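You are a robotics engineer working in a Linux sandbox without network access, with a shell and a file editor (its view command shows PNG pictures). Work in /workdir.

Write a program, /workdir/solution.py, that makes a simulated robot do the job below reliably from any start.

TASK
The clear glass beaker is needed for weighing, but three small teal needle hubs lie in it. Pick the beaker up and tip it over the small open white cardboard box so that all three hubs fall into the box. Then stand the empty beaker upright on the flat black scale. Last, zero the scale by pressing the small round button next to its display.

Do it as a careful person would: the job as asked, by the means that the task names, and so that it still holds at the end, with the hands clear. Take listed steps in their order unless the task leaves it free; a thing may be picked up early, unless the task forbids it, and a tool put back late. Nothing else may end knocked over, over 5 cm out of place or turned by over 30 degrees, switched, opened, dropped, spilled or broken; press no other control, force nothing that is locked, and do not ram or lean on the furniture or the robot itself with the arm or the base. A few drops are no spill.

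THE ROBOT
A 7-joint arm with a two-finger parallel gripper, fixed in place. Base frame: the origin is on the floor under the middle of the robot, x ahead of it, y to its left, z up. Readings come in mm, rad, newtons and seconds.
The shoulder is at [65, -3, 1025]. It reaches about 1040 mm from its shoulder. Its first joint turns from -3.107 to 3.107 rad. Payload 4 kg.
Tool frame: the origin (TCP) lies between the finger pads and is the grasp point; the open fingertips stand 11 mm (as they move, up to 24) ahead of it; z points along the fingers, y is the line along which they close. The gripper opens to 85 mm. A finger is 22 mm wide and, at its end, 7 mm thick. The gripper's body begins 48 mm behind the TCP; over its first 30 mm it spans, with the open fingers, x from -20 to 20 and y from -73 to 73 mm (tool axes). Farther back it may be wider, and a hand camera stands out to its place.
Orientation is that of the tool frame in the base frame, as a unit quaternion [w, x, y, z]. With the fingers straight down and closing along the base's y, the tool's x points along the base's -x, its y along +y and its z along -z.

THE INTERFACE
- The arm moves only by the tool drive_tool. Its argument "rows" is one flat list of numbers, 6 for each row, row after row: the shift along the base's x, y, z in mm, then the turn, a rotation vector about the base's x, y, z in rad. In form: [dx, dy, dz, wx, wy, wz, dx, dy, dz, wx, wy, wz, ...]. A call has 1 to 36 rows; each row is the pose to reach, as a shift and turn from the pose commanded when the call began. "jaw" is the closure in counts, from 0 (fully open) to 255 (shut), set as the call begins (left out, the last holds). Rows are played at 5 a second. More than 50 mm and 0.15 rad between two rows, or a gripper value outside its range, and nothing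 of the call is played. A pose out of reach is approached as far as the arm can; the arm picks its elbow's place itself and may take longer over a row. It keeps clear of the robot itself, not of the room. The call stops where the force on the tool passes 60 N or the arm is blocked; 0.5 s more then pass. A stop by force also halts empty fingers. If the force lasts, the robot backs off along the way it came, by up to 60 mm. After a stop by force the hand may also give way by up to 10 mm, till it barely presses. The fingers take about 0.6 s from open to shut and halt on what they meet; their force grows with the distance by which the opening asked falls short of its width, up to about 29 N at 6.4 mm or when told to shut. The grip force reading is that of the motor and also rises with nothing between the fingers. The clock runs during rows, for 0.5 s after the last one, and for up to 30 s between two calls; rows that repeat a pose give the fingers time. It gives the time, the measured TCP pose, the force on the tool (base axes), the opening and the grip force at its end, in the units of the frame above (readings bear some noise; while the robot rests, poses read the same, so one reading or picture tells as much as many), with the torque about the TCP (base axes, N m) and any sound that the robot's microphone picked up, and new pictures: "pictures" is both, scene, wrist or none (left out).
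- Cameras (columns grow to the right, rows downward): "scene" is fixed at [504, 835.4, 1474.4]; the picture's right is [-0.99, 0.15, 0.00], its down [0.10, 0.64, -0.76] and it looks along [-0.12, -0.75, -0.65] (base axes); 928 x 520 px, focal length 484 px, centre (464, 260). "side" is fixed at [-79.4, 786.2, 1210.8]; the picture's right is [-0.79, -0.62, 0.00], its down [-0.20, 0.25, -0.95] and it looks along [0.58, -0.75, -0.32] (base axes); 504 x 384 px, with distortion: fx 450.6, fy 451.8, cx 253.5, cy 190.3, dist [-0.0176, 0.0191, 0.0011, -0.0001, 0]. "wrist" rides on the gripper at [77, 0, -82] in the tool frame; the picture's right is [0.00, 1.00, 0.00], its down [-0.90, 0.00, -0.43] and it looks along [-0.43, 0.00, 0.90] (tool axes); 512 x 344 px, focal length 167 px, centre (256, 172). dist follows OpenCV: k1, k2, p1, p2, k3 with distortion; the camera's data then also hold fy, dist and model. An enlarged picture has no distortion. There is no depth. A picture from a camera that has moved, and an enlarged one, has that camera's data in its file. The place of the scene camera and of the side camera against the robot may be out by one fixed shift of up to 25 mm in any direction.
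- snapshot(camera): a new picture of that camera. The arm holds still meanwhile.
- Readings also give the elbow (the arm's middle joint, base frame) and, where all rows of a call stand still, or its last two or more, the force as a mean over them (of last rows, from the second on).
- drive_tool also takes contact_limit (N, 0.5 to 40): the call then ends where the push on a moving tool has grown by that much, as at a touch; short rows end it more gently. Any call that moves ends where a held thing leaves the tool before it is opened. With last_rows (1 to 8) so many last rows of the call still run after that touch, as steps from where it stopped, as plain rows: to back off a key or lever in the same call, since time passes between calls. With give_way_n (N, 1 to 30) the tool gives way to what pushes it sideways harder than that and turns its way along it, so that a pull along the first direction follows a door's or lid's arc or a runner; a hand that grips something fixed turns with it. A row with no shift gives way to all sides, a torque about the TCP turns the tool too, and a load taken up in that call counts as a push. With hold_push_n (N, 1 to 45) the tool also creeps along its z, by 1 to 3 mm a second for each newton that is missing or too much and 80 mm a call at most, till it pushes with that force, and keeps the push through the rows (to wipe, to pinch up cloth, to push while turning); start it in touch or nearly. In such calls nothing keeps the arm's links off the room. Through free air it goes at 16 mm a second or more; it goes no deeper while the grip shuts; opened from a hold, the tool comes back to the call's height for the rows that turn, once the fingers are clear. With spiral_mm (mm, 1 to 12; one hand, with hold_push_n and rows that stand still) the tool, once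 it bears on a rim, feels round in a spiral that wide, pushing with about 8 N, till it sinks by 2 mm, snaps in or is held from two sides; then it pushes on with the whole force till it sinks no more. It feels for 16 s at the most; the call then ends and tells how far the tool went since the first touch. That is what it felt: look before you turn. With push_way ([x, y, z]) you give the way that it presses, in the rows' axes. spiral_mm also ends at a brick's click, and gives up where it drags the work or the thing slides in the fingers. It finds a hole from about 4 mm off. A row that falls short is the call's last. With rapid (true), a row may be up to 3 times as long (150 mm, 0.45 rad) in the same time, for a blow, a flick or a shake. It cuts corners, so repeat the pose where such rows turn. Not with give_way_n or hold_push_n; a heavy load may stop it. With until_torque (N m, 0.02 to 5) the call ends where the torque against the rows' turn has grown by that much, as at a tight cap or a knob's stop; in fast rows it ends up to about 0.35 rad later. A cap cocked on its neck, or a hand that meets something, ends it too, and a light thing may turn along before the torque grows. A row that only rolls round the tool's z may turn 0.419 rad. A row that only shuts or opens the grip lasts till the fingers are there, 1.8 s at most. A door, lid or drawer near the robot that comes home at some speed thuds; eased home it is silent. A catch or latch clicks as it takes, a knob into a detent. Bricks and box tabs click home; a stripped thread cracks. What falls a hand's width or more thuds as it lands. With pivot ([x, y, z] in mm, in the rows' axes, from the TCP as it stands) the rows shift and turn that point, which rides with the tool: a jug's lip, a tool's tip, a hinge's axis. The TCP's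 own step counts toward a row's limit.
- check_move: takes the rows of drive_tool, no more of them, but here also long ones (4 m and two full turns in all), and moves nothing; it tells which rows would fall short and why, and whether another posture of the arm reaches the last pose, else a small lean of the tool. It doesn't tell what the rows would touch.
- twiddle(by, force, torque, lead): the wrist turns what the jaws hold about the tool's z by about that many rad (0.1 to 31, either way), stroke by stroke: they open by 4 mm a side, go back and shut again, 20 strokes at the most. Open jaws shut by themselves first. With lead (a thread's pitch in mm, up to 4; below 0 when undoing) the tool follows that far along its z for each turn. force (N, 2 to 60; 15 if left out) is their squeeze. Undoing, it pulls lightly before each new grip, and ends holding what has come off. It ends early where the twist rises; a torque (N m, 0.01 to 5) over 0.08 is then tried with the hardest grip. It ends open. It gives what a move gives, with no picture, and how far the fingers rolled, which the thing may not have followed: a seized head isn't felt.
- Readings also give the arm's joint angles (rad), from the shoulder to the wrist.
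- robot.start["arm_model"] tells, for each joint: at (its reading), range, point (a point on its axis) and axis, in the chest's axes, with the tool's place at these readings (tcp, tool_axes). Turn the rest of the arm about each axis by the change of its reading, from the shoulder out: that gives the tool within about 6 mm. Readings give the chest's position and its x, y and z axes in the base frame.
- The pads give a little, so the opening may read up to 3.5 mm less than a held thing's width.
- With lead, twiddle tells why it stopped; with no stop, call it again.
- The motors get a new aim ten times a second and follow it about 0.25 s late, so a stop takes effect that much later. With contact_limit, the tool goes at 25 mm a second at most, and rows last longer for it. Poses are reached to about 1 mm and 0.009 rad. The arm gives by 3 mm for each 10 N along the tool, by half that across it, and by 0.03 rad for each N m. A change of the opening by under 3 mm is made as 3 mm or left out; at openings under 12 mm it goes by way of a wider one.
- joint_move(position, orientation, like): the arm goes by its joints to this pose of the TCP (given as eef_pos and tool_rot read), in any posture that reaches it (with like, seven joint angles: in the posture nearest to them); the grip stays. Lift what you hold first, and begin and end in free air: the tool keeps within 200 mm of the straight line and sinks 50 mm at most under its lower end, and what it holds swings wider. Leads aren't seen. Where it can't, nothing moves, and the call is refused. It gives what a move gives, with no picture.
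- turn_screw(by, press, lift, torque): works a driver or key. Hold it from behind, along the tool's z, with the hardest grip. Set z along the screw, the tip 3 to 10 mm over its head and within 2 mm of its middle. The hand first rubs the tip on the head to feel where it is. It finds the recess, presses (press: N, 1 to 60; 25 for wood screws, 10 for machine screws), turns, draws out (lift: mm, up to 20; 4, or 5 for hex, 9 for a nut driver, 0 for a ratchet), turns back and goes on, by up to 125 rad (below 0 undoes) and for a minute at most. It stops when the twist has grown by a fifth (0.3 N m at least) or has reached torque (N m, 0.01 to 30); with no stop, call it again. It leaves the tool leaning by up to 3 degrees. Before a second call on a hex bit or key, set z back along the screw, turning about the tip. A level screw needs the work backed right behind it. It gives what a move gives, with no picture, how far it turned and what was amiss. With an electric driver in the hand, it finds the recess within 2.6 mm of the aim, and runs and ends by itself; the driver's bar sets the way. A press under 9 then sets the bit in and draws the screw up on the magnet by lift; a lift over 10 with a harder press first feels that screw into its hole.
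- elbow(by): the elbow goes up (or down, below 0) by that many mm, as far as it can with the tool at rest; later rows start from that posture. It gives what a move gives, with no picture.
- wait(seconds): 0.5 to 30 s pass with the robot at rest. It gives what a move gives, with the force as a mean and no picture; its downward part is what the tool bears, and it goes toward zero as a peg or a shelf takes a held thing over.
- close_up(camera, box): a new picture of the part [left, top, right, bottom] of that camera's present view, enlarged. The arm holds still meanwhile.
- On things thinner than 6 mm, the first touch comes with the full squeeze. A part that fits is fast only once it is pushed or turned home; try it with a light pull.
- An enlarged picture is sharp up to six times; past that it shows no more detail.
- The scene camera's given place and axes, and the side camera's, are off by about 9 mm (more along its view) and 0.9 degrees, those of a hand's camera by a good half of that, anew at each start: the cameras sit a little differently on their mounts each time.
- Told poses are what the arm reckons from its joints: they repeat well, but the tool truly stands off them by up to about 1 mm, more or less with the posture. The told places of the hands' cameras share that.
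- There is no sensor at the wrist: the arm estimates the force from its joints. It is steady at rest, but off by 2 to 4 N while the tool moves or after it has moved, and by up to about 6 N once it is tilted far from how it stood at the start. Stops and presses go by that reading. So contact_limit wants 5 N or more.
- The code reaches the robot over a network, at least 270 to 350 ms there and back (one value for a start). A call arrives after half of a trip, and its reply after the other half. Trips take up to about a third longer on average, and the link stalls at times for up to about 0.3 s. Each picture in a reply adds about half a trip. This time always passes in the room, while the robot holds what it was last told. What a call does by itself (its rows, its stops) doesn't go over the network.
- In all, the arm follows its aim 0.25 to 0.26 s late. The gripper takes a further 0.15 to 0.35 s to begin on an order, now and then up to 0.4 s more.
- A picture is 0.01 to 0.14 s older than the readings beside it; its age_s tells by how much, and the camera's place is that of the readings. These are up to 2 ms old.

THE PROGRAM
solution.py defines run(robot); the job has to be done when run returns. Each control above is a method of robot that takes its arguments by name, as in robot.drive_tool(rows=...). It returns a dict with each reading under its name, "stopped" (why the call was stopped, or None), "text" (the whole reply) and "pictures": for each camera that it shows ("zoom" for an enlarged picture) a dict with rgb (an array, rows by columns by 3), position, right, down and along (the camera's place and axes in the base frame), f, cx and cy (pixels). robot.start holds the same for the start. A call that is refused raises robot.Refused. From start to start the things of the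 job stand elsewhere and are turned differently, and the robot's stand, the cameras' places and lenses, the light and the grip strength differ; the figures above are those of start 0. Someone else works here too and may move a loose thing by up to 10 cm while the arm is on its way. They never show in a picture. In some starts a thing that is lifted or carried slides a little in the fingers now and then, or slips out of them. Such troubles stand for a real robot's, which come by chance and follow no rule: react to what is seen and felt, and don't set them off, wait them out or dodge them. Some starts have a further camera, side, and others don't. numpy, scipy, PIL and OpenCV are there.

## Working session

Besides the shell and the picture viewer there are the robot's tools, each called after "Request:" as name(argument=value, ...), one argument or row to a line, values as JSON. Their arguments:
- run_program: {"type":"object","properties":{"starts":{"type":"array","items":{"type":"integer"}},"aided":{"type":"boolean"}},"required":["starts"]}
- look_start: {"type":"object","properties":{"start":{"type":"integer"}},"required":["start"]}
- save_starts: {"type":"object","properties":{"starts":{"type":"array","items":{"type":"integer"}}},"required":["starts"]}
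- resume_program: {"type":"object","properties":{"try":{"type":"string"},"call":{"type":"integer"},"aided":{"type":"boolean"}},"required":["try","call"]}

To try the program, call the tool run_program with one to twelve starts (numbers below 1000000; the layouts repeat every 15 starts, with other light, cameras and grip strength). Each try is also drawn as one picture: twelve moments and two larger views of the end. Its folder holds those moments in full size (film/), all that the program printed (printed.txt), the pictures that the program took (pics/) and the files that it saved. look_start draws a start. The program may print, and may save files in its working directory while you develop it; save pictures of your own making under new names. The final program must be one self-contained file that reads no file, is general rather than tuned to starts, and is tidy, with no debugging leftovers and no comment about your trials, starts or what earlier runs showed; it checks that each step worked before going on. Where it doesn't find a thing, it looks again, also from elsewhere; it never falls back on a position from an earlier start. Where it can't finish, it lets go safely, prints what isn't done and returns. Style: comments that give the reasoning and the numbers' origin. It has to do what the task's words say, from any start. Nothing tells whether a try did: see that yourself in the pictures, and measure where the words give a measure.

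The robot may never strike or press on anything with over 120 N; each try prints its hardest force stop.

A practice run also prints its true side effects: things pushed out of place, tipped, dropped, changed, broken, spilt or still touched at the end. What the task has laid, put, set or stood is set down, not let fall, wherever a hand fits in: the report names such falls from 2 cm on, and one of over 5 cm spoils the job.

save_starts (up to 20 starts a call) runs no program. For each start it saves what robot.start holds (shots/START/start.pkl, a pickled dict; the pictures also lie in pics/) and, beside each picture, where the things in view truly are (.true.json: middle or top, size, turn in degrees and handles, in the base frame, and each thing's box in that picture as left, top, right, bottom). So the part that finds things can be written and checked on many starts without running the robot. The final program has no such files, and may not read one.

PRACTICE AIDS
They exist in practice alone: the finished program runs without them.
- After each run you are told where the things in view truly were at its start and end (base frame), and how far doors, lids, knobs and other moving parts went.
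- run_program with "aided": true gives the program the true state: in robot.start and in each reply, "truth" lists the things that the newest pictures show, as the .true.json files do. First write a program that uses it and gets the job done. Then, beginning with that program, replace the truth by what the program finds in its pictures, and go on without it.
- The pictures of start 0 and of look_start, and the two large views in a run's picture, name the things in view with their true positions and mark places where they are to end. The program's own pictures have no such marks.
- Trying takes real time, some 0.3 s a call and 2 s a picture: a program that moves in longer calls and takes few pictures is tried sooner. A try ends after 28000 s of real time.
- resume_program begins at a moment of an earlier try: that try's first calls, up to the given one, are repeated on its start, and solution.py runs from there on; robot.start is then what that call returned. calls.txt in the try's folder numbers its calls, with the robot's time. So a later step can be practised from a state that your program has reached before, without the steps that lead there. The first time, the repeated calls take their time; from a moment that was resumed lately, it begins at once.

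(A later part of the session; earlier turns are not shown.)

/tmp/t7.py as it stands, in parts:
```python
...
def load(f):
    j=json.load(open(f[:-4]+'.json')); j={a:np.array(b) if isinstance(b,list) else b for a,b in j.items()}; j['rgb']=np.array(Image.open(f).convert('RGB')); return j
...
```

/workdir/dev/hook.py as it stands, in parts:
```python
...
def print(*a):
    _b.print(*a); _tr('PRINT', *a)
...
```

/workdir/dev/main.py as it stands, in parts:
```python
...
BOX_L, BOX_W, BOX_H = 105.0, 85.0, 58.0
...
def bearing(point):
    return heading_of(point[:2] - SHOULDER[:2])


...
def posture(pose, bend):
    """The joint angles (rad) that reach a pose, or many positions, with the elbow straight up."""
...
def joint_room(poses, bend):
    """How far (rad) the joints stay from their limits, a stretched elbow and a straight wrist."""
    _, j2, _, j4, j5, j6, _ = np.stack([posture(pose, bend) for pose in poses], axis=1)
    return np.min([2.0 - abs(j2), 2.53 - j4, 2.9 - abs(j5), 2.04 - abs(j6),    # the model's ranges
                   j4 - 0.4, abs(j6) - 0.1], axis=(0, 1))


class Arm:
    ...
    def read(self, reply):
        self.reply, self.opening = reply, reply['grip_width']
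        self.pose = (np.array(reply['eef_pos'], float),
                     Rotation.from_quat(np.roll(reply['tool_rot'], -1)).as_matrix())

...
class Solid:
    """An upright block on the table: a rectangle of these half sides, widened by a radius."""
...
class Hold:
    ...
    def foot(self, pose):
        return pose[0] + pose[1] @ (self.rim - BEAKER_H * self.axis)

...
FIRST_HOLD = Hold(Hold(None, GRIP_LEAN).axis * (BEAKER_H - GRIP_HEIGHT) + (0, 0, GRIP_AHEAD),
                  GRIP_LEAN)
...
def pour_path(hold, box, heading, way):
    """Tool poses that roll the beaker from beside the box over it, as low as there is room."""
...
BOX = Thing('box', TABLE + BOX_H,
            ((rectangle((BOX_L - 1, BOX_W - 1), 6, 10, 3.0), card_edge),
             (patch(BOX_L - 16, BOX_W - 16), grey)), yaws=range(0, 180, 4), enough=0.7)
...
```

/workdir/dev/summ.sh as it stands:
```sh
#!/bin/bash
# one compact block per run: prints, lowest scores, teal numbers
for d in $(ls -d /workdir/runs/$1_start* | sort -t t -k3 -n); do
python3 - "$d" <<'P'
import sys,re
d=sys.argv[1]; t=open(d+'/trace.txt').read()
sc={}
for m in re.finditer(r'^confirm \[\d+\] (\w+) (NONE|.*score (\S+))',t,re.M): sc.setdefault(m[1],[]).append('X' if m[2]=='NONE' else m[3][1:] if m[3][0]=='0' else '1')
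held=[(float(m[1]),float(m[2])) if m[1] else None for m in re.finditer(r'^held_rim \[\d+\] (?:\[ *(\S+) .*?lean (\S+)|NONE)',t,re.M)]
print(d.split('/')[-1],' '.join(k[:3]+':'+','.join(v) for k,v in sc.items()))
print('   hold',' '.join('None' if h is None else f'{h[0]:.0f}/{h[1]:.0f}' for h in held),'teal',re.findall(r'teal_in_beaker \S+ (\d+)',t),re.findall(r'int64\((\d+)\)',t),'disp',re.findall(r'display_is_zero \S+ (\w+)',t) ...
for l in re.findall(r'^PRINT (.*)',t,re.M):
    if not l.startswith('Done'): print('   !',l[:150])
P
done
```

Request:
run_program(
  starts=[417,4,3,6],
  aided=true,
)

```text
start 417: the program ran to its end; ended at 1003 s after 390 calls; force stops 0; side effects: none; picture: runs/027_start417/film.png
truly, at the start (base frame, mm): lab beaker middle [473.0, -168.0, 797.0], turned -97.0 degrees; needle box middle [629.0, -138.0, 779.0], turned -171.0 degrees; kitchen scale pan top [465.0, 378.0, 768.0], turned 0.0 degrees; kitchen scale tare button middle [520.0, 274.0, 769.0], slid to -0.0 (shut 0.0, open 2.0); alcohol bottle cap middle [550.0, 200.0, 893.0], turned 10.0 degrees; alcohol bottle middle [550.0, 200.0, 824.0], turned 10.0 degrees; sharps bin flap middle [686.0, 278.0, 898.0], turned to 150.0 degrees (shut 0.0, open 150.0); sharps bin middle [700.0, 240.0, 817.0], turned 20.0 degrees; kitchen scale middle [465.0, 360.0, 759.0], turned 0.0 degrees
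truly, at the end (base frame, mm): lab beaker middle [462.0, 378.0, 815.0], turned -6.0 degrees; needle box middle [629.0, -138.0, 779.0], turned -171.0 degrees; kitchen scale pan top [465.0, 378.0, 768.0], turned 0.0 degrees; kitchen scale tare button middle [520.0, 274.0, 769.0], slid to -0.0 (shut 0.0, open 2.0); alcohol bottle cap middle [550.0, 200.0, 893.0], turned 10.0 degrees; alcohol bottle middle [550.0, 200.0, 824.0], turned 10.0 degrees; kitchen scale middle [465.0, 360.0, 759.0], turned 0.0 degrees; sharps bin flap middle [686.0, 278.0, 898.0], turned to 150.0 degrees (shut 0.0, open 150.0); sharps bin middle [700.0, 240.0, 817.0], turned 20.0 degrees
truly, parts that move: kitchen scale tare button slides from 0 (shut) to 2 (open) mm: -0 at the start, -0 to 1.4 on the way, -0 at the end; sharps bin flap turns from 0 (shut) to 150 (open) degrees: 150 at the start, 150 to 150 on the way, 150 at the end
Setback: a move ended early: out of reach.
Setback: a move ended early: out of reach.
Setback: a move ended early: out of reach.
Setback: a move ended early: out of reach.
Setback: a move ended early: out of reach.
Setback: a move ended early: out of reach.
Done: empty the beaker
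Done: get all three hubs into the box
Done: stand the beaker on the scale
Done: zero the scale

start 4: the program ran to its end; ended at 707 s after 275 calls; force stops 0; side effects: none; picture: runs/027_start4/film.png
truly, at the start (base frame, mm): lab beaker middle [413.0, 3.0, 797.0], turned 76.0 degrees; needle box middle [733.0, -52.0, 779.0], turned -86.0 degrees; kitchen scale pan top [415.0, 428.0, 768.0], turned 0.0 degrees; kitchen scale tare button middle [470.0, 324.0, 769.0], slid to -0.0 (shut 0.0, open 2.0)
truly, at the end (base frame, mm): lab beaker middle [415.0, 428.0, 815.0], turned 77.0 degrees; needle box middle [733.0, -52.0, 779.0], turned -86.0 degrees; kitchen scale pan top [415.0, 428.0, 768.0], turned 0.0 degrees; kitchen scale tare button middle [470.0, 324.0, 769.0], slid to -0.0 (shut 0.0, open 2.0); alcohol bottle cap middle [500.0, 250.0, 893.0], turned 10.0 degrees; alcohol bottle middle [500.0, 250.0, 824.0], turned 10.0 degrees; kitchen scale middle [415.0, 410.0, 759.0], turned 0.0 degrees; sharps bin flap middle [636.0, 328.0, 898.0], turned to 150.0 degrees (shut 0.0, open 150.0); sharps bin middle [650.0, 290.0, 817.0], turned 20.0 degrees
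truly, parts that move: kitchen scale tare button slides from 0 (shut) to 2 (open) mm: -0 at the start, -0 to 1.2 on the way, -0 at the end; sharps bin flap turns from 0 (shut) to 150 (open) degrees: 150 at the start, 150 to 150 on the way, 150 at the end
Setback: a move ended early: out of reach.
Setback: a move ended early: out of reach.
Setback: a move ended early: out of reach.
Setback: a move ended early: out of reach.
Done: empty the beaker
Done: get all three hubs into the box
Done: stand the beaker on the scale
Done: zero the scale

start 3: the program ran to its end; ended at 180 s after 83 calls; force stops 0; side effects: none; picture: runs/027_start3/film.png
truly, at the start (base frame, mm): lab beaker middle [577.0, -69.0, 797.0], turned -69.0 degrees; needle box middle [547.0, 64.0, 779.0], turned -120.0 degrees; kitchen scale pan top [465.0, 428.0, 768.0], turned 0.0 degrees; kitchen scale tare button middle [520.0, 324.0, 769.0], slid to -0.0 (shut 0.0, open 2.0)
truly, at the end (base frame, mm): lab beaker middle [467.0, 431.0, 815.0], turned -100.0 degrees; needle box middle [547.0, 64.0, 779.0], turned -120.0 degrees; kitchen scale pan top [465.0, 428.0, 768.0], turned 0.0 degrees; kitchen scale tare button middle [520.0, 324.0, 769.0], slid to -0.0 (shut 0.0, open 2.0); alcohol bottle cap middle [550.0, 250.0, 893.0], turned 10.0 degrees; alcohol bottle middle [550.0, 250.0, 824.0], turned 10.0 degrees; kitchen scale middle [465.0, 410.0, 759.0], turned 0.0 degrees; sharps bin flap middle [686.0, 328.0, 898.0], turned to 150.0 degrees (shut 0.0, open 150.0); sharps bin middle [700.0, 290.0, 817.0], turned 20.0 degrees
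truly, parts that move: kitchen scale tare button slides from 0 (shut) to 2 (open) mm: -0 at the start, -0 to 1.1 on the way, -0 at the end; sharps bin flap turns from 0 (shut) to 150 (open) degrees: 150 at the start, 150 to 150 on the way, 150 at the end
Done: empty the beaker
Done: get all three hubs into the box
Done: stand the beaker on the scale
Done: zero the scale

start 6: the program ran to its end; ended at 196 s after 85 calls; force stops 0; side effects: none; picture: runs/027_start6/film.png
truly, at the start (base frame, mm): lab beaker middle [498.0, -2.0, 797.0], turned 29.0 degrees; needle box middle [831.0, -11.0, 779.0], turned 151.0 degrees; kitchen scale pan top [465.0, 478.0, 768.0], turned 0.0 degrees; kitchen scale tare button middle [520.0, 374.0, 769.0], slid to -0.0 (shut 0.0, open 2.0); alcohol bottle cap middle [550.0, 300.0, 893.0], turned 10.0 degrees
truly, at the end (base frame, mm): lab beaker middle [465.0, 479.0, 815.0], turned 104.0 degrees; needle box middle [831.0, -11.0, 779.0], turned 151.0 degrees; kitchen scale pan top [465.0, 478.0, 768.0], turned 0.0 degrees; kitchen scale tare button middle [520.0, 374.0, 769.0], slid to -0.0 (shut 0.0, open 2.0); alcohol bottle cap middle [550.0, 300.0, 893.0], turned 10.0 degrees; alcohol bottle middle [550.0, 300.0, 824.0], turned 10.0 degrees; kitchen scale middle [465.0, 460.0, 759.0], turned 0.0 degrees; sharps bin flap middle [686.0, 378.0, 898.0], turned to 150.0 degrees (shut 0.0, open 150.0); sharps bin middle [700.0, 340.0, 817.0], turned 20.0 degrees
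truly, parts that move: kitchen scale tare button slides from 0 (shut) to 2 (open) mm: -0 at the start, -0 to 1.4 on the way, -0 at the end; sharps bin flap turns from 0 (shut) to 150 (open) degrees: 150 at the start, 150 to 150 on the way, 150 at the end
Done: empty the beaker
Done: get all three hubs into the box
Done: stand the beaker on the scale
Done: zero the scale
```

```bash
cd /workdir && for n in 417 4; do grep -B3 -A2 "PRINT Setback" runs/027_start$n/trace.txt | grep "drive_tool\|PRINT" | cut -c1-150; echo; done; bash dev/summ.sh 027 | grep -v "!" | cut -c1-400;  sed -n '/pick_up\/jaw/,/stand_on_scale\/set_down/p' runs/027_start3/trace.txt | grep -v held_rim | cut -c1-150
```

```text
  43 drive_tool empty_beaker/tip_over_box [ 626. -111.  874.] [-0.4, -0.1, -4.8] 67.6 110.6  
  44 drive_tool empty_beaker/tip_over_box [ 627. -114.  875.] [-1.0, -1.4, -3.8] 67.6 112.2  
PRINT Setback: a move ended early: out of reach.
  45 drive_tool let_go/right_beaker [530. -49. 835.] [1.3, 0.7, -3.1] 67.6 118.1  
  46 drive_tool let_go/go_through [518. -47. 835.] [-0.9, -1.0, -2.3] 67.6 123.1  
  94 drive_tool empty_beaker/tip_over_box [ 626. -110.  874.] [-0.4, 0.0, -4.7] 67.6 248.0  
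  95 drive_tool empty_beaker/tip_over_box [ 628. -113.  875.] [-0.9, -1.2, -5.2] 67.6 249.6  
PRINT Setback: a move ended early: out of reach.
  96 drive_tool let_go/right_beaker [529. -48. 835.] [-0.7, -1.3, -5.1] 67.6 255.5  
  97 drive_tool let_go/go_through [519. -47. 836.] [-0.6, -0.4, -2.4] 67.6 260.7  
  145 drive_tool empty_beaker/tip_over_box [ 626. -110.  874.] [-1.9, 0.3, -4.2] 67.6 381.9  
  146 drive_tool empty_beaker/tip_over_box [ 629. -113.  874.] [-0.7, -0.4, -5.4] 67.6 383.6  
PRINT Setback: a move ended early: out of reach.
  147 drive_tool let_go/right_beaker [529. -48. 836.] [0.2, -0.7, -4.3] 67.6 389.4  
  148 drive_tool let_go/go_through [519. -49. 836.] [-1.8, -1.2, -2.5] 67.6 394.7  
  197 drive_tool empty_beaker/tip_over_box [ 631. -110.  868.] [-1.8, -0.1, -5.4] 67.6 520.2  
  198 drive_tool empty_beaker/tip_over_box [ 632. -112.  869.] [-0.8, 0.2, -5.2] 67.6 521.9  
PRINT Setback: a move ended early: out of reach.
  199 drive_tool let_go/right_beaker [533. -46. 839.] [0.9, -0.4, -4.4] 67.6 527.7  
  200 drive_tool let_go/go_through [523. -55. 840.] [-0.2, -1.2, -2.3] 67.6 532.9  
  248 drive_tool empty_beaker/tip_over_box [ 630. -109.  870.] [-2.3, 0.8, -4.6] 67.6 652.8  
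  249 drive_tool empty_beaker/tip_over_box [ 631. -112.  872.] [-1.2, 0.8, -5.2] 67.6 654.4  
PRINT Setback: a move ended early: out of reach.
  250 drive_tool let_go/right_beaker [530. -46. 838.] [0.9, -1.0, -3.4] 67.6 660.2  
  251 drive_tool let_go/go_through [525. -58. 838.] [-2.3, -0.8, -2.2] 67.6 665.4  
  299 drive_tool empty_beaker/tip_over_box [ 624. -111.  875.] [-0.8, 0.2, -4.5] 67.6 788.1  
  300 drive_tool empty_beaker/tip_over_box [ 626. -114.  877.] [-1.0, -0.5, -4.3] 67.6 789.5  
PRINT Setback: a move ended early: out of reach.
  301 drive_tool let_go/right_beaker [528. -50. 834.] [0.1, -1.1, -4.8] 67.6 795.3  
  302 drive_tool let_go/go_through [525. -58. 834.] [-2.2, 0.1, -2.1] 67.6 800.6  

  43 drive_tool empty_beaker/tip_over_box [734. -25. 876.] [-0.1, 2.3, 0.7] 67.5 111.7  
  44 drive_tool empty_beaker/tip_over_box [736. -28. 877.] [0.1, 3.1, -0.7] 67.5 113.3  
PRINT Setback: a move ended early: out of reach.
  45 drive_tool let_go/right_beaker [645.  46. 834.] [-2.3, 2.4, 1.2] 67.5 119.1  
  46 drive_tool let_go/go_through [542.  52. 834.] [2.9, 1.0, -0.3] 67.5 123.0  
  90 drive_tool empty_beaker/tip_over_box [734. -27. 876.] [-1.5, 4.3, 1.2] 69.6 243.4  
  91 drive_tool empty_beaker/tip_over_box [736. -30. 876.] [-1.7, 3.3, 0.2] 69.6 244.9  
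PRINT Setback: a move ended early: out of reach.
  92 drive_tool let_go/right_beaker [645.  45. 834.] [-0.3, 3.2, 0.0] 69.6 250.7  
  93 drive_tool let_go/go_through [542.  46. 834.] [0.6, 2.2, -0.1] 69.6 253.4  
  137 drive_tool empty_beaker/tip_over_box [734. -27. 876.] [2.4, 1.8, 1.4] 69.6 368.7  
  138 drive_tool empty_beaker/tip_over_box [735. -30. 876.] [-0.8, 3.1, -0.7] 69.6 370.2  
PRINT Setback: a move ended early: out of reach.
  139 drive_tool let_go/right_beaker [645.  46. 834.] [-1.5, 4.8, -2.1] 69.6 376.0  
  140 drive_tool let_go/go_through [543.  47. 835.] [1.0, 2.9, 0.6] 69.6 378.7  
  184 drive_tool empty_beaker/tip_over_box [734. -27. 876.] [0.3, 3.3, -0.7] 69.6 497.3  
  185 drive_tool empty_beaker/tip_over_box [736. -29. 876.] [-2.6, 3.1, -0.3] 69.6 498.7  
PRINT Setback: a move ended early: out of reach.
  186 drive_tool let_go/right_beaker [645.  46. 834.] [1.5, 2.5, 0.5] 69.6 504.6  
  187 drive_tool let_go/go_through [543.  48. 835.] [0.6, 4.2, -2.4] 69.6 507.3  

027_start3 bin:.77 bot:.95 sca:.96,.91,.90 box:1,.88,1 bea:.81,.92,.69,.72,.73
   hold 43/68 43/68 43/68 43/67 43/67 43/67 43/67 43/66 44/64 44/62 43/67 43/68 43/68 teal ['468', '250', '0'] ['245', '0'] disp ['False', 'True'] clicks 1 
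027_start4 bin:.79,.80,.78,.79,.80 bot:.88,.88,.88,.90,.88 sca:1,1,1,.98,.99,.92,.92 box:1,.73,1,.69,1,.67,1,.66,1,.70,1 bea:.81,.89,.73,.80,.80,.92,.67,.77,.81,.93,.66,.68,.87,.85,.64,.76,.90,.96,.65,.69,.74
   hold 44/68 44/68 44/68 44/66 44/67 44/66 46/69 46/68 46/69 45/68 45/68 45/68 45/68 44/68 45/68 45/68 45/68 45/68 45/68 45/68 45/68 45/68 45/68 45/68 45/69 45/68 45/68 45/68 45/68 44/68 44/68 teal ['284', '0', '0', '0', '0', '0', '0'] ['367', '0'] disp ['False', 'True'] clicks 1 
027_start6 bin:.79 bot:.80 sca:1,.96,.96 box:1,.70,1 bea:.86,.96,.90,.84,.95
   hold 43/68 43/68 43/68 43/68 43/67 43/68 43/68 43/67 43/68 43/68 43/68 43/67 43/67 43/68 teal ['307', '0', '0'] ['272', '0'] disp ['False', 'True'] clicks 1 
027_start417 bin:.81,.81,.79,.81,.81,.83,.81 bot:.89,.87,.86,.89,.87,.89,.88 sca:1,1,1,1,1,1,1,.91,.91 box:1,.74,1,.74,1,.73,1,.73,1,.71,1,.79,1,.80,1 bea:.76,.89,.78,.80,.71,.77,.87,.74,.83,.79,.83,.72,.77,.76,.84,.69,.95,.73,.87,.67,.82,.80,.79,.73,.69,.74,.81,.81,.83
   hold 43/68 43/68 42/67 42/65 42/67 41/66 43/68 43/68 42/65 42/66 42/66 42/65 43/68 43/67 40/65 40/65 40/65 40/65 43/68 43/67 40/65 37/62 37/62 34/62 44/68 44/68 44/67 42/65 38/62 38/62 43/68 43/68 43/67 44/68 44/68 43/67 43/68 43/68 43/67 43/68 44/68 43/67 43/67 44/68 44/67 43/66 43/62 43/69 42/66 teal ['288', '0', '0', '0', '0', '0', '0', '0', '0'] ['324', '0'] disp ['False', 'True'] clicks 1 
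  29 drive_tool pick_up/jaw [575. -74. 800.] [-3.6, -1.2, 0.7] 69.7 79.5  
  31 drive_tool pick_up/go_through [575. -74. 835.] [-2.9, -0.8, -1.7] 69.7 81.4  
  33 drive_tool empty_beaker/tip_over_box/carry_to/go_through [443. -28. 835.] [-3.5, -0.9, -0.4] 69.7 86.8  
  35 drive_tool empty_beaker/tip_over_box/carry_to/go_through [416.  76. 834.] [-2.8, -1.5, -0.3] 69.7 90.5  
  37 drive_tool empty_beaker/tip_over_box [474.  83. 864.] [-1.9, -1.2, -1.3] 69.7 94.5  
    search box 12 [([549.0, 66.0], 0.88)]
confirm [19] box [548.   64.7 808. ] yaw 57.4 score 0.88 err [1.  0.7]
teal_in_beaker [20] 468
  41 drive_tool empty_beaker/tip_over_box [530.  83. 875.] [-1.8, -0.8, -0.1] 69.7 104.2  
  42 drive_tool empty_beaker/tip_over_box [536.  81. 876.] [-3.4, -1.5, -0.5] 69.7 105.6  
  43 wait empty_beaker/tip_over_box [536.  81. 876.] [-3.3, -1.5, -0.4] 69.7 107.4  
  44 drive_tool empty_beaker/tip_over_box [474.  83. 864.] [-2.6, -1.5, 0.7] 69.7 112.2  
teal_in_beaker [22] 250
  47 drive_tool empty_beaker/tip_over_box/right_beaker [416.  76. 834.] [-0.7, -1.3, -0.1] 69.7 116.7  
teal_in_beaker [24] 0
  50 drive_tool stand_on_scale/carry_to/go_through [418. 222. 835.] [-2.3, -0.4, 1.1] 69.7 122.8  
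  52 drive_tool stand_on_scale/carry_to/go_through [419. 246. 835.] [-2.6, -0.8, -0.6] 69.7 125.0  
  54 drive_tool stand_on_scale/carry_to/go_through [419. 268. 834.] [-3.0, -1.7, -0.1] 69.7 127.3  
  56 drive_tool stand_on_scale/carry_to/go_through [418. 293. 834.] [-3.1, -1.7, -0.6] 69.7 129.5  
  58 drive_tool stand_on_scale/carry_to/go_through [467. 413. 834.] [-1.5, -2.3, -1.8] 69.7 133.2  
  60 drive_tool stand_on_scale/carry_to/go_through [463. 428. 834.] [-0.6, -0.1, -2.3] 69.7 135.8  
wood_under_beaker [31] False
  63 drive_tool stand_on_scale [463. 428. 834.] [-0.4, -0.2, -2.5] 69.7 137.9  
  64 drive_tool stand_on_scale/set_down [463. 428. 818.] [-0.6, -1.2, 0.9] 69.7 140.6 stopped in row 9: the force on the tool changed by as much as wa
```

```bash
cd /workdir && grep "held_rim" runs/027_start417/trace.txt | sed -n '1,30p' | cut -c1-110; grep "held_rim" runs/027_start3/trace.txt | sed -n '8,11p' | cut -c1-110; python3 - <<'E'
import pickle,cv2,numpy as np,re
ims=[]
L=pickle.load(open('/workdir/runs/027_start3/log.pkl','rb'))
for k in (19,20,22): ims.append(cv2.resize(np.asarray(L[k]['pic']['rgb'])[...,::-1],(600,403)))
ks=[int(m) for m in re.findall(r'held_rim \[(\d+)\]',open('/workdir/runs/027_start3/trace.txt').read())]
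ims.append(cv2.resize(np.asarray(L[ks[9]]['pic']['rgb'])[...,::-1],(600,403)))
L=pickle.load(open('/workdir/runs/027_start417/log.pkl','rb'))
ks=[int(m) for m in re.findall(r'held_rim \[(\d+)\]',open('/workdir/runs/027_start417/trace.txt').read())]
for k in (21,23): ims.append(cv2.resize(np.asarray(L[ks[k]]['pic']['rgb'])[...,::-1],(600,403)))
cv2.imwrite('/tmp/a.png',np.vstack([np.hstack(ims[:3]),np.hstack(ims[3:])]))
E
```

```text
held_rim [14] [43.4  0.5 -7.2] lean 67.9 true centre in tool [-0.3 -0.5  4.4] tilt 0
held_rim [15] [43.4  0.4 -7.3] lean 68.0 true centre in tool [-1.  -0.8  5.4] tilt 0
held_rim [16] [42.4  0.4 -8.5] lean 67.3 true centre in tool [-1.7 -0.4  4.5] tilt 0
held_rim [17] [41.8  0.4 -9.1] lean 64.8 true centre in tool [-1.7 -0.5  4. ] tilt 1
held_rim [18] [42.1  0.5 -9.2] lean 66.9 true centre in tool [-1.9 -0.6  3.1] tilt 2
held_rim [19] [ 41.4   0.6 -10. ] lean 65.9 true centre in tool [-2.8 -0.6  3.5] tilt 51
held_rim [36] [43.2  0.4 -8. ] lean 67.9 true centre in tool [-0.3  0.1  4.5] tilt 0
held_rim [37] [43.1  0.4 -8.1] lean 67.5 true centre in tool [-0.9 -0.6  4.6] tilt 0
held_rim [38] [41.6  0.5 -9.5] lean 65.3 true centre in tool [-1.3  0.2  4.4] tilt 2
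held_rim [39] [41.9  0.5 -9.6] lean 65.9 true centre in tool [-1.4  0.   4.6] tilt 1
held_rim [40] [42.   0.5 -9.6] lean 66.1 true centre in tool [-1.6  0.4  4.2] tilt 1
held_rim [41] [41.7  0.5 -9.8] lean 65.1 true centre in tool [-1.4 -0.9  3.9] tilt 51
held_rim [58] [43.   0.3 -8.6] lean 67.7 true centre in tool [-0.4 -0.1  3.8] tilt 0
held_rim [59] [42.8  0.3 -8.7] lean 67.1 true centre in tool [-1.3 -0.3  3.7] tilt 0
held_rim [60] [ 40.1   0.4 -10.8] lean 65.0 true centre in tool [-3.1 -0.2  3.3] tilt 3
held_rim [61] [ 40.2   0.5 -10.8] lean 65.3 true centre in tool [-3.1  0.1  3.8] tilt 0
held_rim [62] [ 40.3   0.5 -10.8] lean 65.3 true centre in tool [-2.8 -0.3  3.9] tilt 0
held_rim [63] [ 40.1   0.3 -10.7] lean 64.9 true centre in tool [-3.5 -0.5  4.1] tilt 51
held_rim [80] [43.1  0.4 -7.9] lean 67.8 true centre in tool [-0.6 -0.2  3.7] tilt 0
held_rim [81] [43.   0.4 -8. ] lean 67.4 true centre in tool [-0.9 -0.7  4.7] tilt 0
held_rim [82] [ 40.2   0.5 -10.4] lean 64.7 true centre in tool [-2.7 -0.4  4.1] tilt 3
held_rim [83] [ 36.6   0.5 -12.9] lean 62.3 true centre in tool [-5.3 -0.2  4.6] tilt 3
held_rim [84] [ 36.6   0.5 -12.9] lean 62.3 true centre in tool [-5.3 -1.3  4.7] tilt 0
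held_rim [85] [ 34.5   0.5 -14.2] lean 61.8 true centre in tool [-7.6 -0.6  4.2] tilt 50
held_rim [102] [43.9  0.4 -7.5] lean 67.6 true centre in tool [0.5 0.  5.1] tilt 0
held_rim [103] [43.9  0.4 -7.6] lean 67.8 true centre in tool [-0.1 -0.3  4.6] tilt 0
held_rim [104] [43.7  0.5 -7.6] lean 66.7 true centre in tool [-0.3  0.1  4.9] tilt 0
held_rim [105] [42.2  0.5 -9.8] lean 65.0 true centre in tool [-1.3  0.1  5.1] tilt 3
held_rim [106] [ 37.7   0.5 -13. ] lean 61.6 true centre in tool [-3.9 -0.2  4.2] tilt 4
held_rim [107] [ 37.8   0.4 -13. ] lean 61.9 true centre in tool [-4.1  0.3  4.4] tilt 50
held_rim [25] [43.3 -0.3 -9.4] lean 66.5 true centre in tool [-0.7 -1.4  5.6] tilt 0
held_rim [26] [43.5 -0.5 -9.2] lean 64.1 true centre in tool [-0.5 -1.7  6.2] tilt 0
held_rim [27] [43.9 -0.6 -9.2] lean 61.9 true centre in tool [-0.7 -1.8  5.9] tilt 3
held_rim [28] [43.2 -0.5 -9.3] lean 66.6 true centre in tool [-0.2 -1.6  5.4] tilt 3
```

View /tmp/a.png

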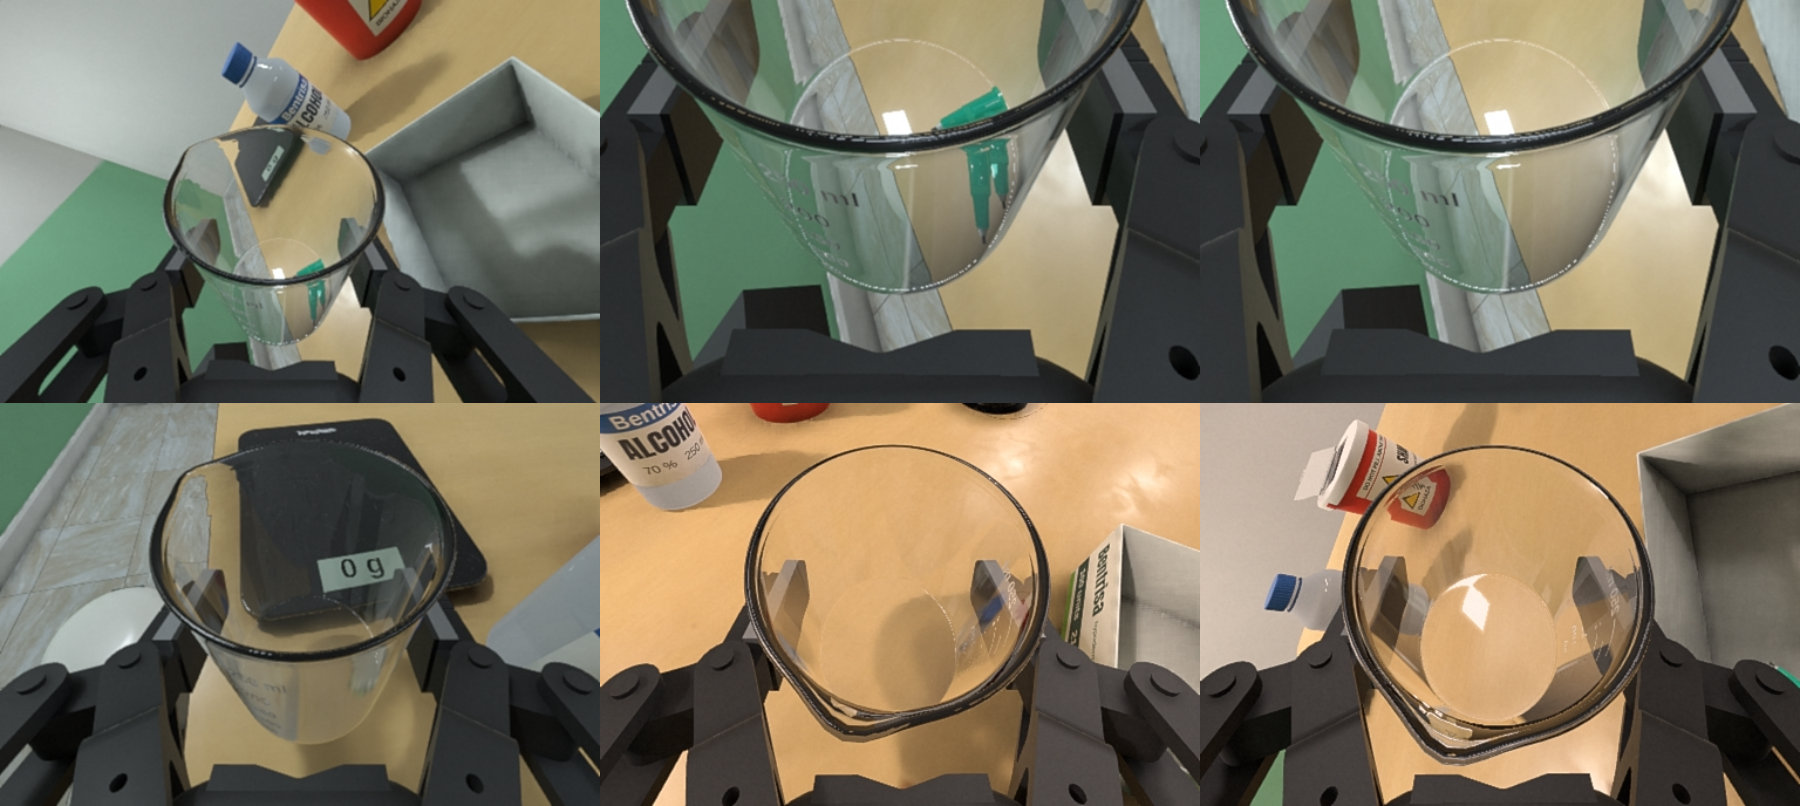

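```bash
cd /workdir && python3 - <<'E'
import pickle,glob
s=pickle.load(open(sorted(glob.glob('shots/*/start.pkl'))[0],'rb'))
print([k for k in s]); print([ (j['range']) for j in s['arm_model']['joints']] if 'joints' in s['arm_model'] else s['arm_model'].keys())
E
cat > solution.py <<'E'
def run(robot):
    s=robot.start
    print([k for k in s]); print(s['text'][:900])
E
```

```text
['stopped', 'text', 'time', 'eef_pos', 'tool_rot', 'wrist_force', 'wrist_torque', 'grip_width', 'finger_force', 'joint angles', 'elbow', 'chest position', 'chest axes', 'pictures', 'arm_model']
dict_keys(['at', 'range', 'point', 'axis', 'slides', 'tcp', 'tool_axes'])
```

Request:
resume_program(
  try="027_start4",
  call=44,
)

```text
start 4: the program ran to its end; ended at 113 s after 0 calls; force stops 0; side effects: beaker tipped; beaker is still touched; picture: runs/028_start4/film.png
truly, at the start (base frame, mm): lab beaker middle [413.0, 3.0, 797.0], turned 76.0 degrees; needle box middle [733.0, -52.0, 779.0], turned -86.0 degrees; kitchen scale pan top [415.0, 428.0, 768.0], turned 0.0 degrees; kitchen scale tare button middle [470.0, 324.0, 769.0], slid to -0.0 (shut 0.0, open 2.0)
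truly, at the end (base frame, mm): lab beaker middle [740.0, -26.0, 872.0], turned -92.0 degrees; needle box middle [733.0, -52.0, 779.0], turned -86.0 degrees; kitchen scale pan top [415.0, 428.0, 768.0], turned 0.0 degrees; kitchen scale tare button middle [470.0, 324.0, 769.0], slid to -0.0 (shut 0.0, open 2.0); brown line middle [835.0, 63.0, 751.0]; fishing line spool middle [815.0, 112.0, 760.0], turned 30.0 degrees; empty blister strip middle [942.0, 162.0, 778.0], turned -9.0 degrees; empty blister strip middle [948.0, 163.0, 772.0], turned -98.0 degrees; empty blister strip middle [932.0, 169.0, 753.0], turned -94.0 degrees; empty blister strip middle [944.0, 166.0, 765.0], turned -3.0 degrees; empty blister strip middle [939.0, 169.0, 759.0], turned -99.0 degrees; sharps bin middle [650.0, 290.0, 817.0], turned 20.0 degrees; alcohol bottle cap middle [500.0, 250.0, 893.0], turned 10.0 degrees; empty blister strip middle [920.0, 274.0, 778.0], turned 112.0 degrees; alcohol bottle middle [500.0, 250.0, 824.0], turned 10.0 degrees; sharps bin flap middle [636.0, 328.0, 898.0], turned to 150.0 degrees (shut 0.0, open 150.0)
truly, parts that move: kitchen scale tare button slides from 0 (shut) to 2 (open) mm: -0 at the start, -0 to -0 on the way, -0 at the end; sharps bin flap turns from 0 (shut) to 150 (open) degrees: 150 at the start, 150 to 150 on the way, 150 at the end
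['stopped', 'text', 'time', 'eef_pos', 'tool_rot', 'wrist_force', 'wrist_torque', 'grip_width', 'finger_force', 'joint angles', 'elbow', 'out of reach, approached as far as the arm can', "joints allow a turn about the tool's z of", 'chest position', 'chest axes', 'pictures', 'arm_model']
time: 113.3
eef_pos: [735.7, -28.3, 876.6]
tool_rot: [0.571, -0.492, 0.656, 0.038]
wrist_force: [0.1, 3.1, -0.7]
wrist_torque: [-0.58, 0.2, -0.39]
grip_width: 67.5
finger_force: 24.2
joint angles: [-0.686, 1.037, -0.393, 1.634, 1.557, -0.789, -3.068]
elbow: [335.9, -233.0, 1241.2]
out of reach, approached as far as the arm can: row 3 (row 3: joint 7 at its end (1 is at the shoulder); short by 2.0 mm and 0.052 rad)
joints allow a turn about the tool's z of: [0.0, -6.109]
chest position: [-0.1, -0.1, 1024.9]
chest axes: [[1.0, 0.0, 0.0], [0.0, 1.0, 0.0], [0.0, 0.0, 1.0]]
```

```bash
cd /workdir && cat > /tmp/p3.py <<'E'
import sys; sys.path.insert(0,'/workdir/dev')
import pickle,numpy as np
from main import *
np.set_printoptions(suppress=True,precision=2,linewidth=200)
LAY=pickle.load(open('/workdir/dev/layouts.pkl','rb'))
for n,h in ((4,41),(12,46),(3,82),(6,29)):
    T=LAY[n]['T']; box=Solid(np.array(T['needle box']['centre']),BOX.top,half=(BOX_L/2,BOX_W/2),yaw=T['needle box']['yaw'])
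    path=pour_path(FIRST_HOLD,box,h,1)
    print(n,len(path),posture(path[0],-1),posture(path[-1],-1),'old',round(posture(path[0],-1)[6]-np.radians(5*(len(path)-1)),2))
    if n in(4,12):
      for off in range(-75,91,15):
        o=[]
        for way in(-1,1):
            p=pour_path(FIRST_HOLD,box,bearing(box.place)+off,way); j7=np.unwrap([posture(q,-1)[6] for q in p])
            o.append(f'way {way} j7 {j7[0]:.2f}->{j7[-1]:.2f} room {joint_room(p,-1):.2f} foot {FIRST_HOLD.foot(p[0])[:2].round()}')
        print('  ',off,*o)
E
python3 /tmp/p3.py
```

```text
4 31 [-0.38  1.   -0.    2.02  1.14 -1.17 -0.11] [-0.45  0.99 -0.    1.64  1.4  -1.07  3.13] old -2.73
   -75 way -1 j7 0.52->3.53 room 0.56 foot [602. -76.] way 1 j7 1.42->-1.60 room -0.40 foot [864. -28.]
   -60 way -1 j7 0.32->3.36 room 0.72 foot [ 613. -110.] way 1 j7 1.29->-1.78 room -0.05 foot [853.   6.]
   -45 way -1 j7 0.11->3.15 room 0.50 foot [ 632. -139.] way 1 j7 0.92->-2.00 room 0.62 foot [834.  35.]
   -30 way -1 j7 0.00->2.92 room 0.39 foot [ 658. -162.] way 1 j7 0.59->-2.24 room 0.75 foot [808.  58.]
   -15 way -1 j7 0.00->2.74 room 0.40 foot [ 689. -178.] way 1 j7 0.27->-2.46 room 0.59 foot [777.  74.]
   0 way -1 j7 -0.06->2.61 room 0.51 foot [ 723. -185.] way 1 j7 0.06->-2.61 room 0.51 foot [743.  81.]
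   15 way -1 j7 -0.27->2.46 room 0.59 foot [ 757. -183.] way 1 j7 -0.00->-2.74 room 0.40 foot [709.  79.]
   30 way -1 j7 -0.59->2.24 room 0.75 foot [ 791. -172.] way 1 j7 -0.00->-2.92 room 0.39 foot [675.  68.]
   45 way -1 j7 -0.92->2.00 room 0.62 foot [ 820. -153.] way 1 j7 -0.11->-3.15 room 0.50 foot [646.  49.]
   60 way -1 j7 -1.29->1.78 room -0.05 foot [ 843. -127.] way 1 j7 -0.32->-3.36 room 0.72 foot [623.  23.]
   75 way -1 j7 -1.42->1.60 room -0.40 foot [859. -96.] way 1 j7 -0.52->-3.53 room 0.56 foot [607.  -8.]
   90 way -1 j7 -1.35->1.24 room -0.40 foot [866. -62.] way 1 j7 -0.66->-3.74 room 0.06 foot [600. -42.]
12 31 [-0.77  1.   -0.    2.09  1.59 -1.22 -0.06] [-0.73  0.97 -0.    1.7   1.7  -1.24 -3.12] old -2.68
   -75 way -1 j7 0.30->3.28 room 0.61 foot [ 496. -141.] way 1 j7 1.16->-1.87 room 0.03 foot [ 762. -135.]
   -60 way -1 j7 0.07->3.12 room 0.45 foot [ 501. -176.] way 1 j7 0.89->-2.03 room 0.61 foot [ 757. -100.]
   -45 way -1 j7 -0.16->2.92 room 0.23 foot [ 515. -207.] way 1 j7 0.64->-2.23 room 0.69 foot [743. -69.]
   -30 way -1 j7 -0.19->2.72 room 0.11 foot [ 537. -234.] way 1 j7 0.36->-2.45 room 0.47 foot [721. -42.]
   -15 way -1 j7 -0.02->2.62 room 0.13 foot [ 565. -255.] way 1 j7 0.10->-2.60 room 0.30 foot [693. -21.]
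   0 way -1 j7 0.05->2.62 room 0.22 foot [ 598. -267.] way 1 j7 -0.05->-2.62 room 0.22 foot [660.  -9.]
   15 way -1 j7 -0.10->2.60 room 0.30 foot [ 632. -271.] way 1 j7 0.02->-2.62 room 0.13 foot [626.  -5.]
   30 way -1 j7 -0.36->2.45 room 0.47 foot [ 667. -266.] way 1 j7 0.19->-2.72 room 0.11 foot [591. -10.]
   45 way -1 j7 -0.64->2.23 room 0.69 foot [ 698. -252.] way 1 j7 0.16->-2.92 room 0.23 foot [560. -24.]
   60 way -1 j7 -0.89->2.03 room 0.61 foot [ 725. -230.] way 1 j7 -0.07->-3.12 room 0.45 foot [533. -46.]
   75 way -1 j7 -1.16->1.87 room 0.03 foot [ 746. -202.] way 1 j7 -0.30->-3.28 room 0.61 foot [512. -74.]
   90 way -1 j7 -1.32->1.75 room -0.40 foot [ 758. -169.] way 1 j7 -0.45->-3.39 room 0.37 foot [ 500. -107.]
3 31 [-0.59  1.   -0.    2.07  2.04 -1.26 -0.07] [-0.44  0.96 -0.    1.74  1.99 -1.38 -3.05] old -2.69
6 31 [-0.08  1.03 -0.    1.82  0.68 -0.99 -0.19] [-0.25  1.03 -0.    1.51  1.05 -0.84  3.12] old -2.81
```

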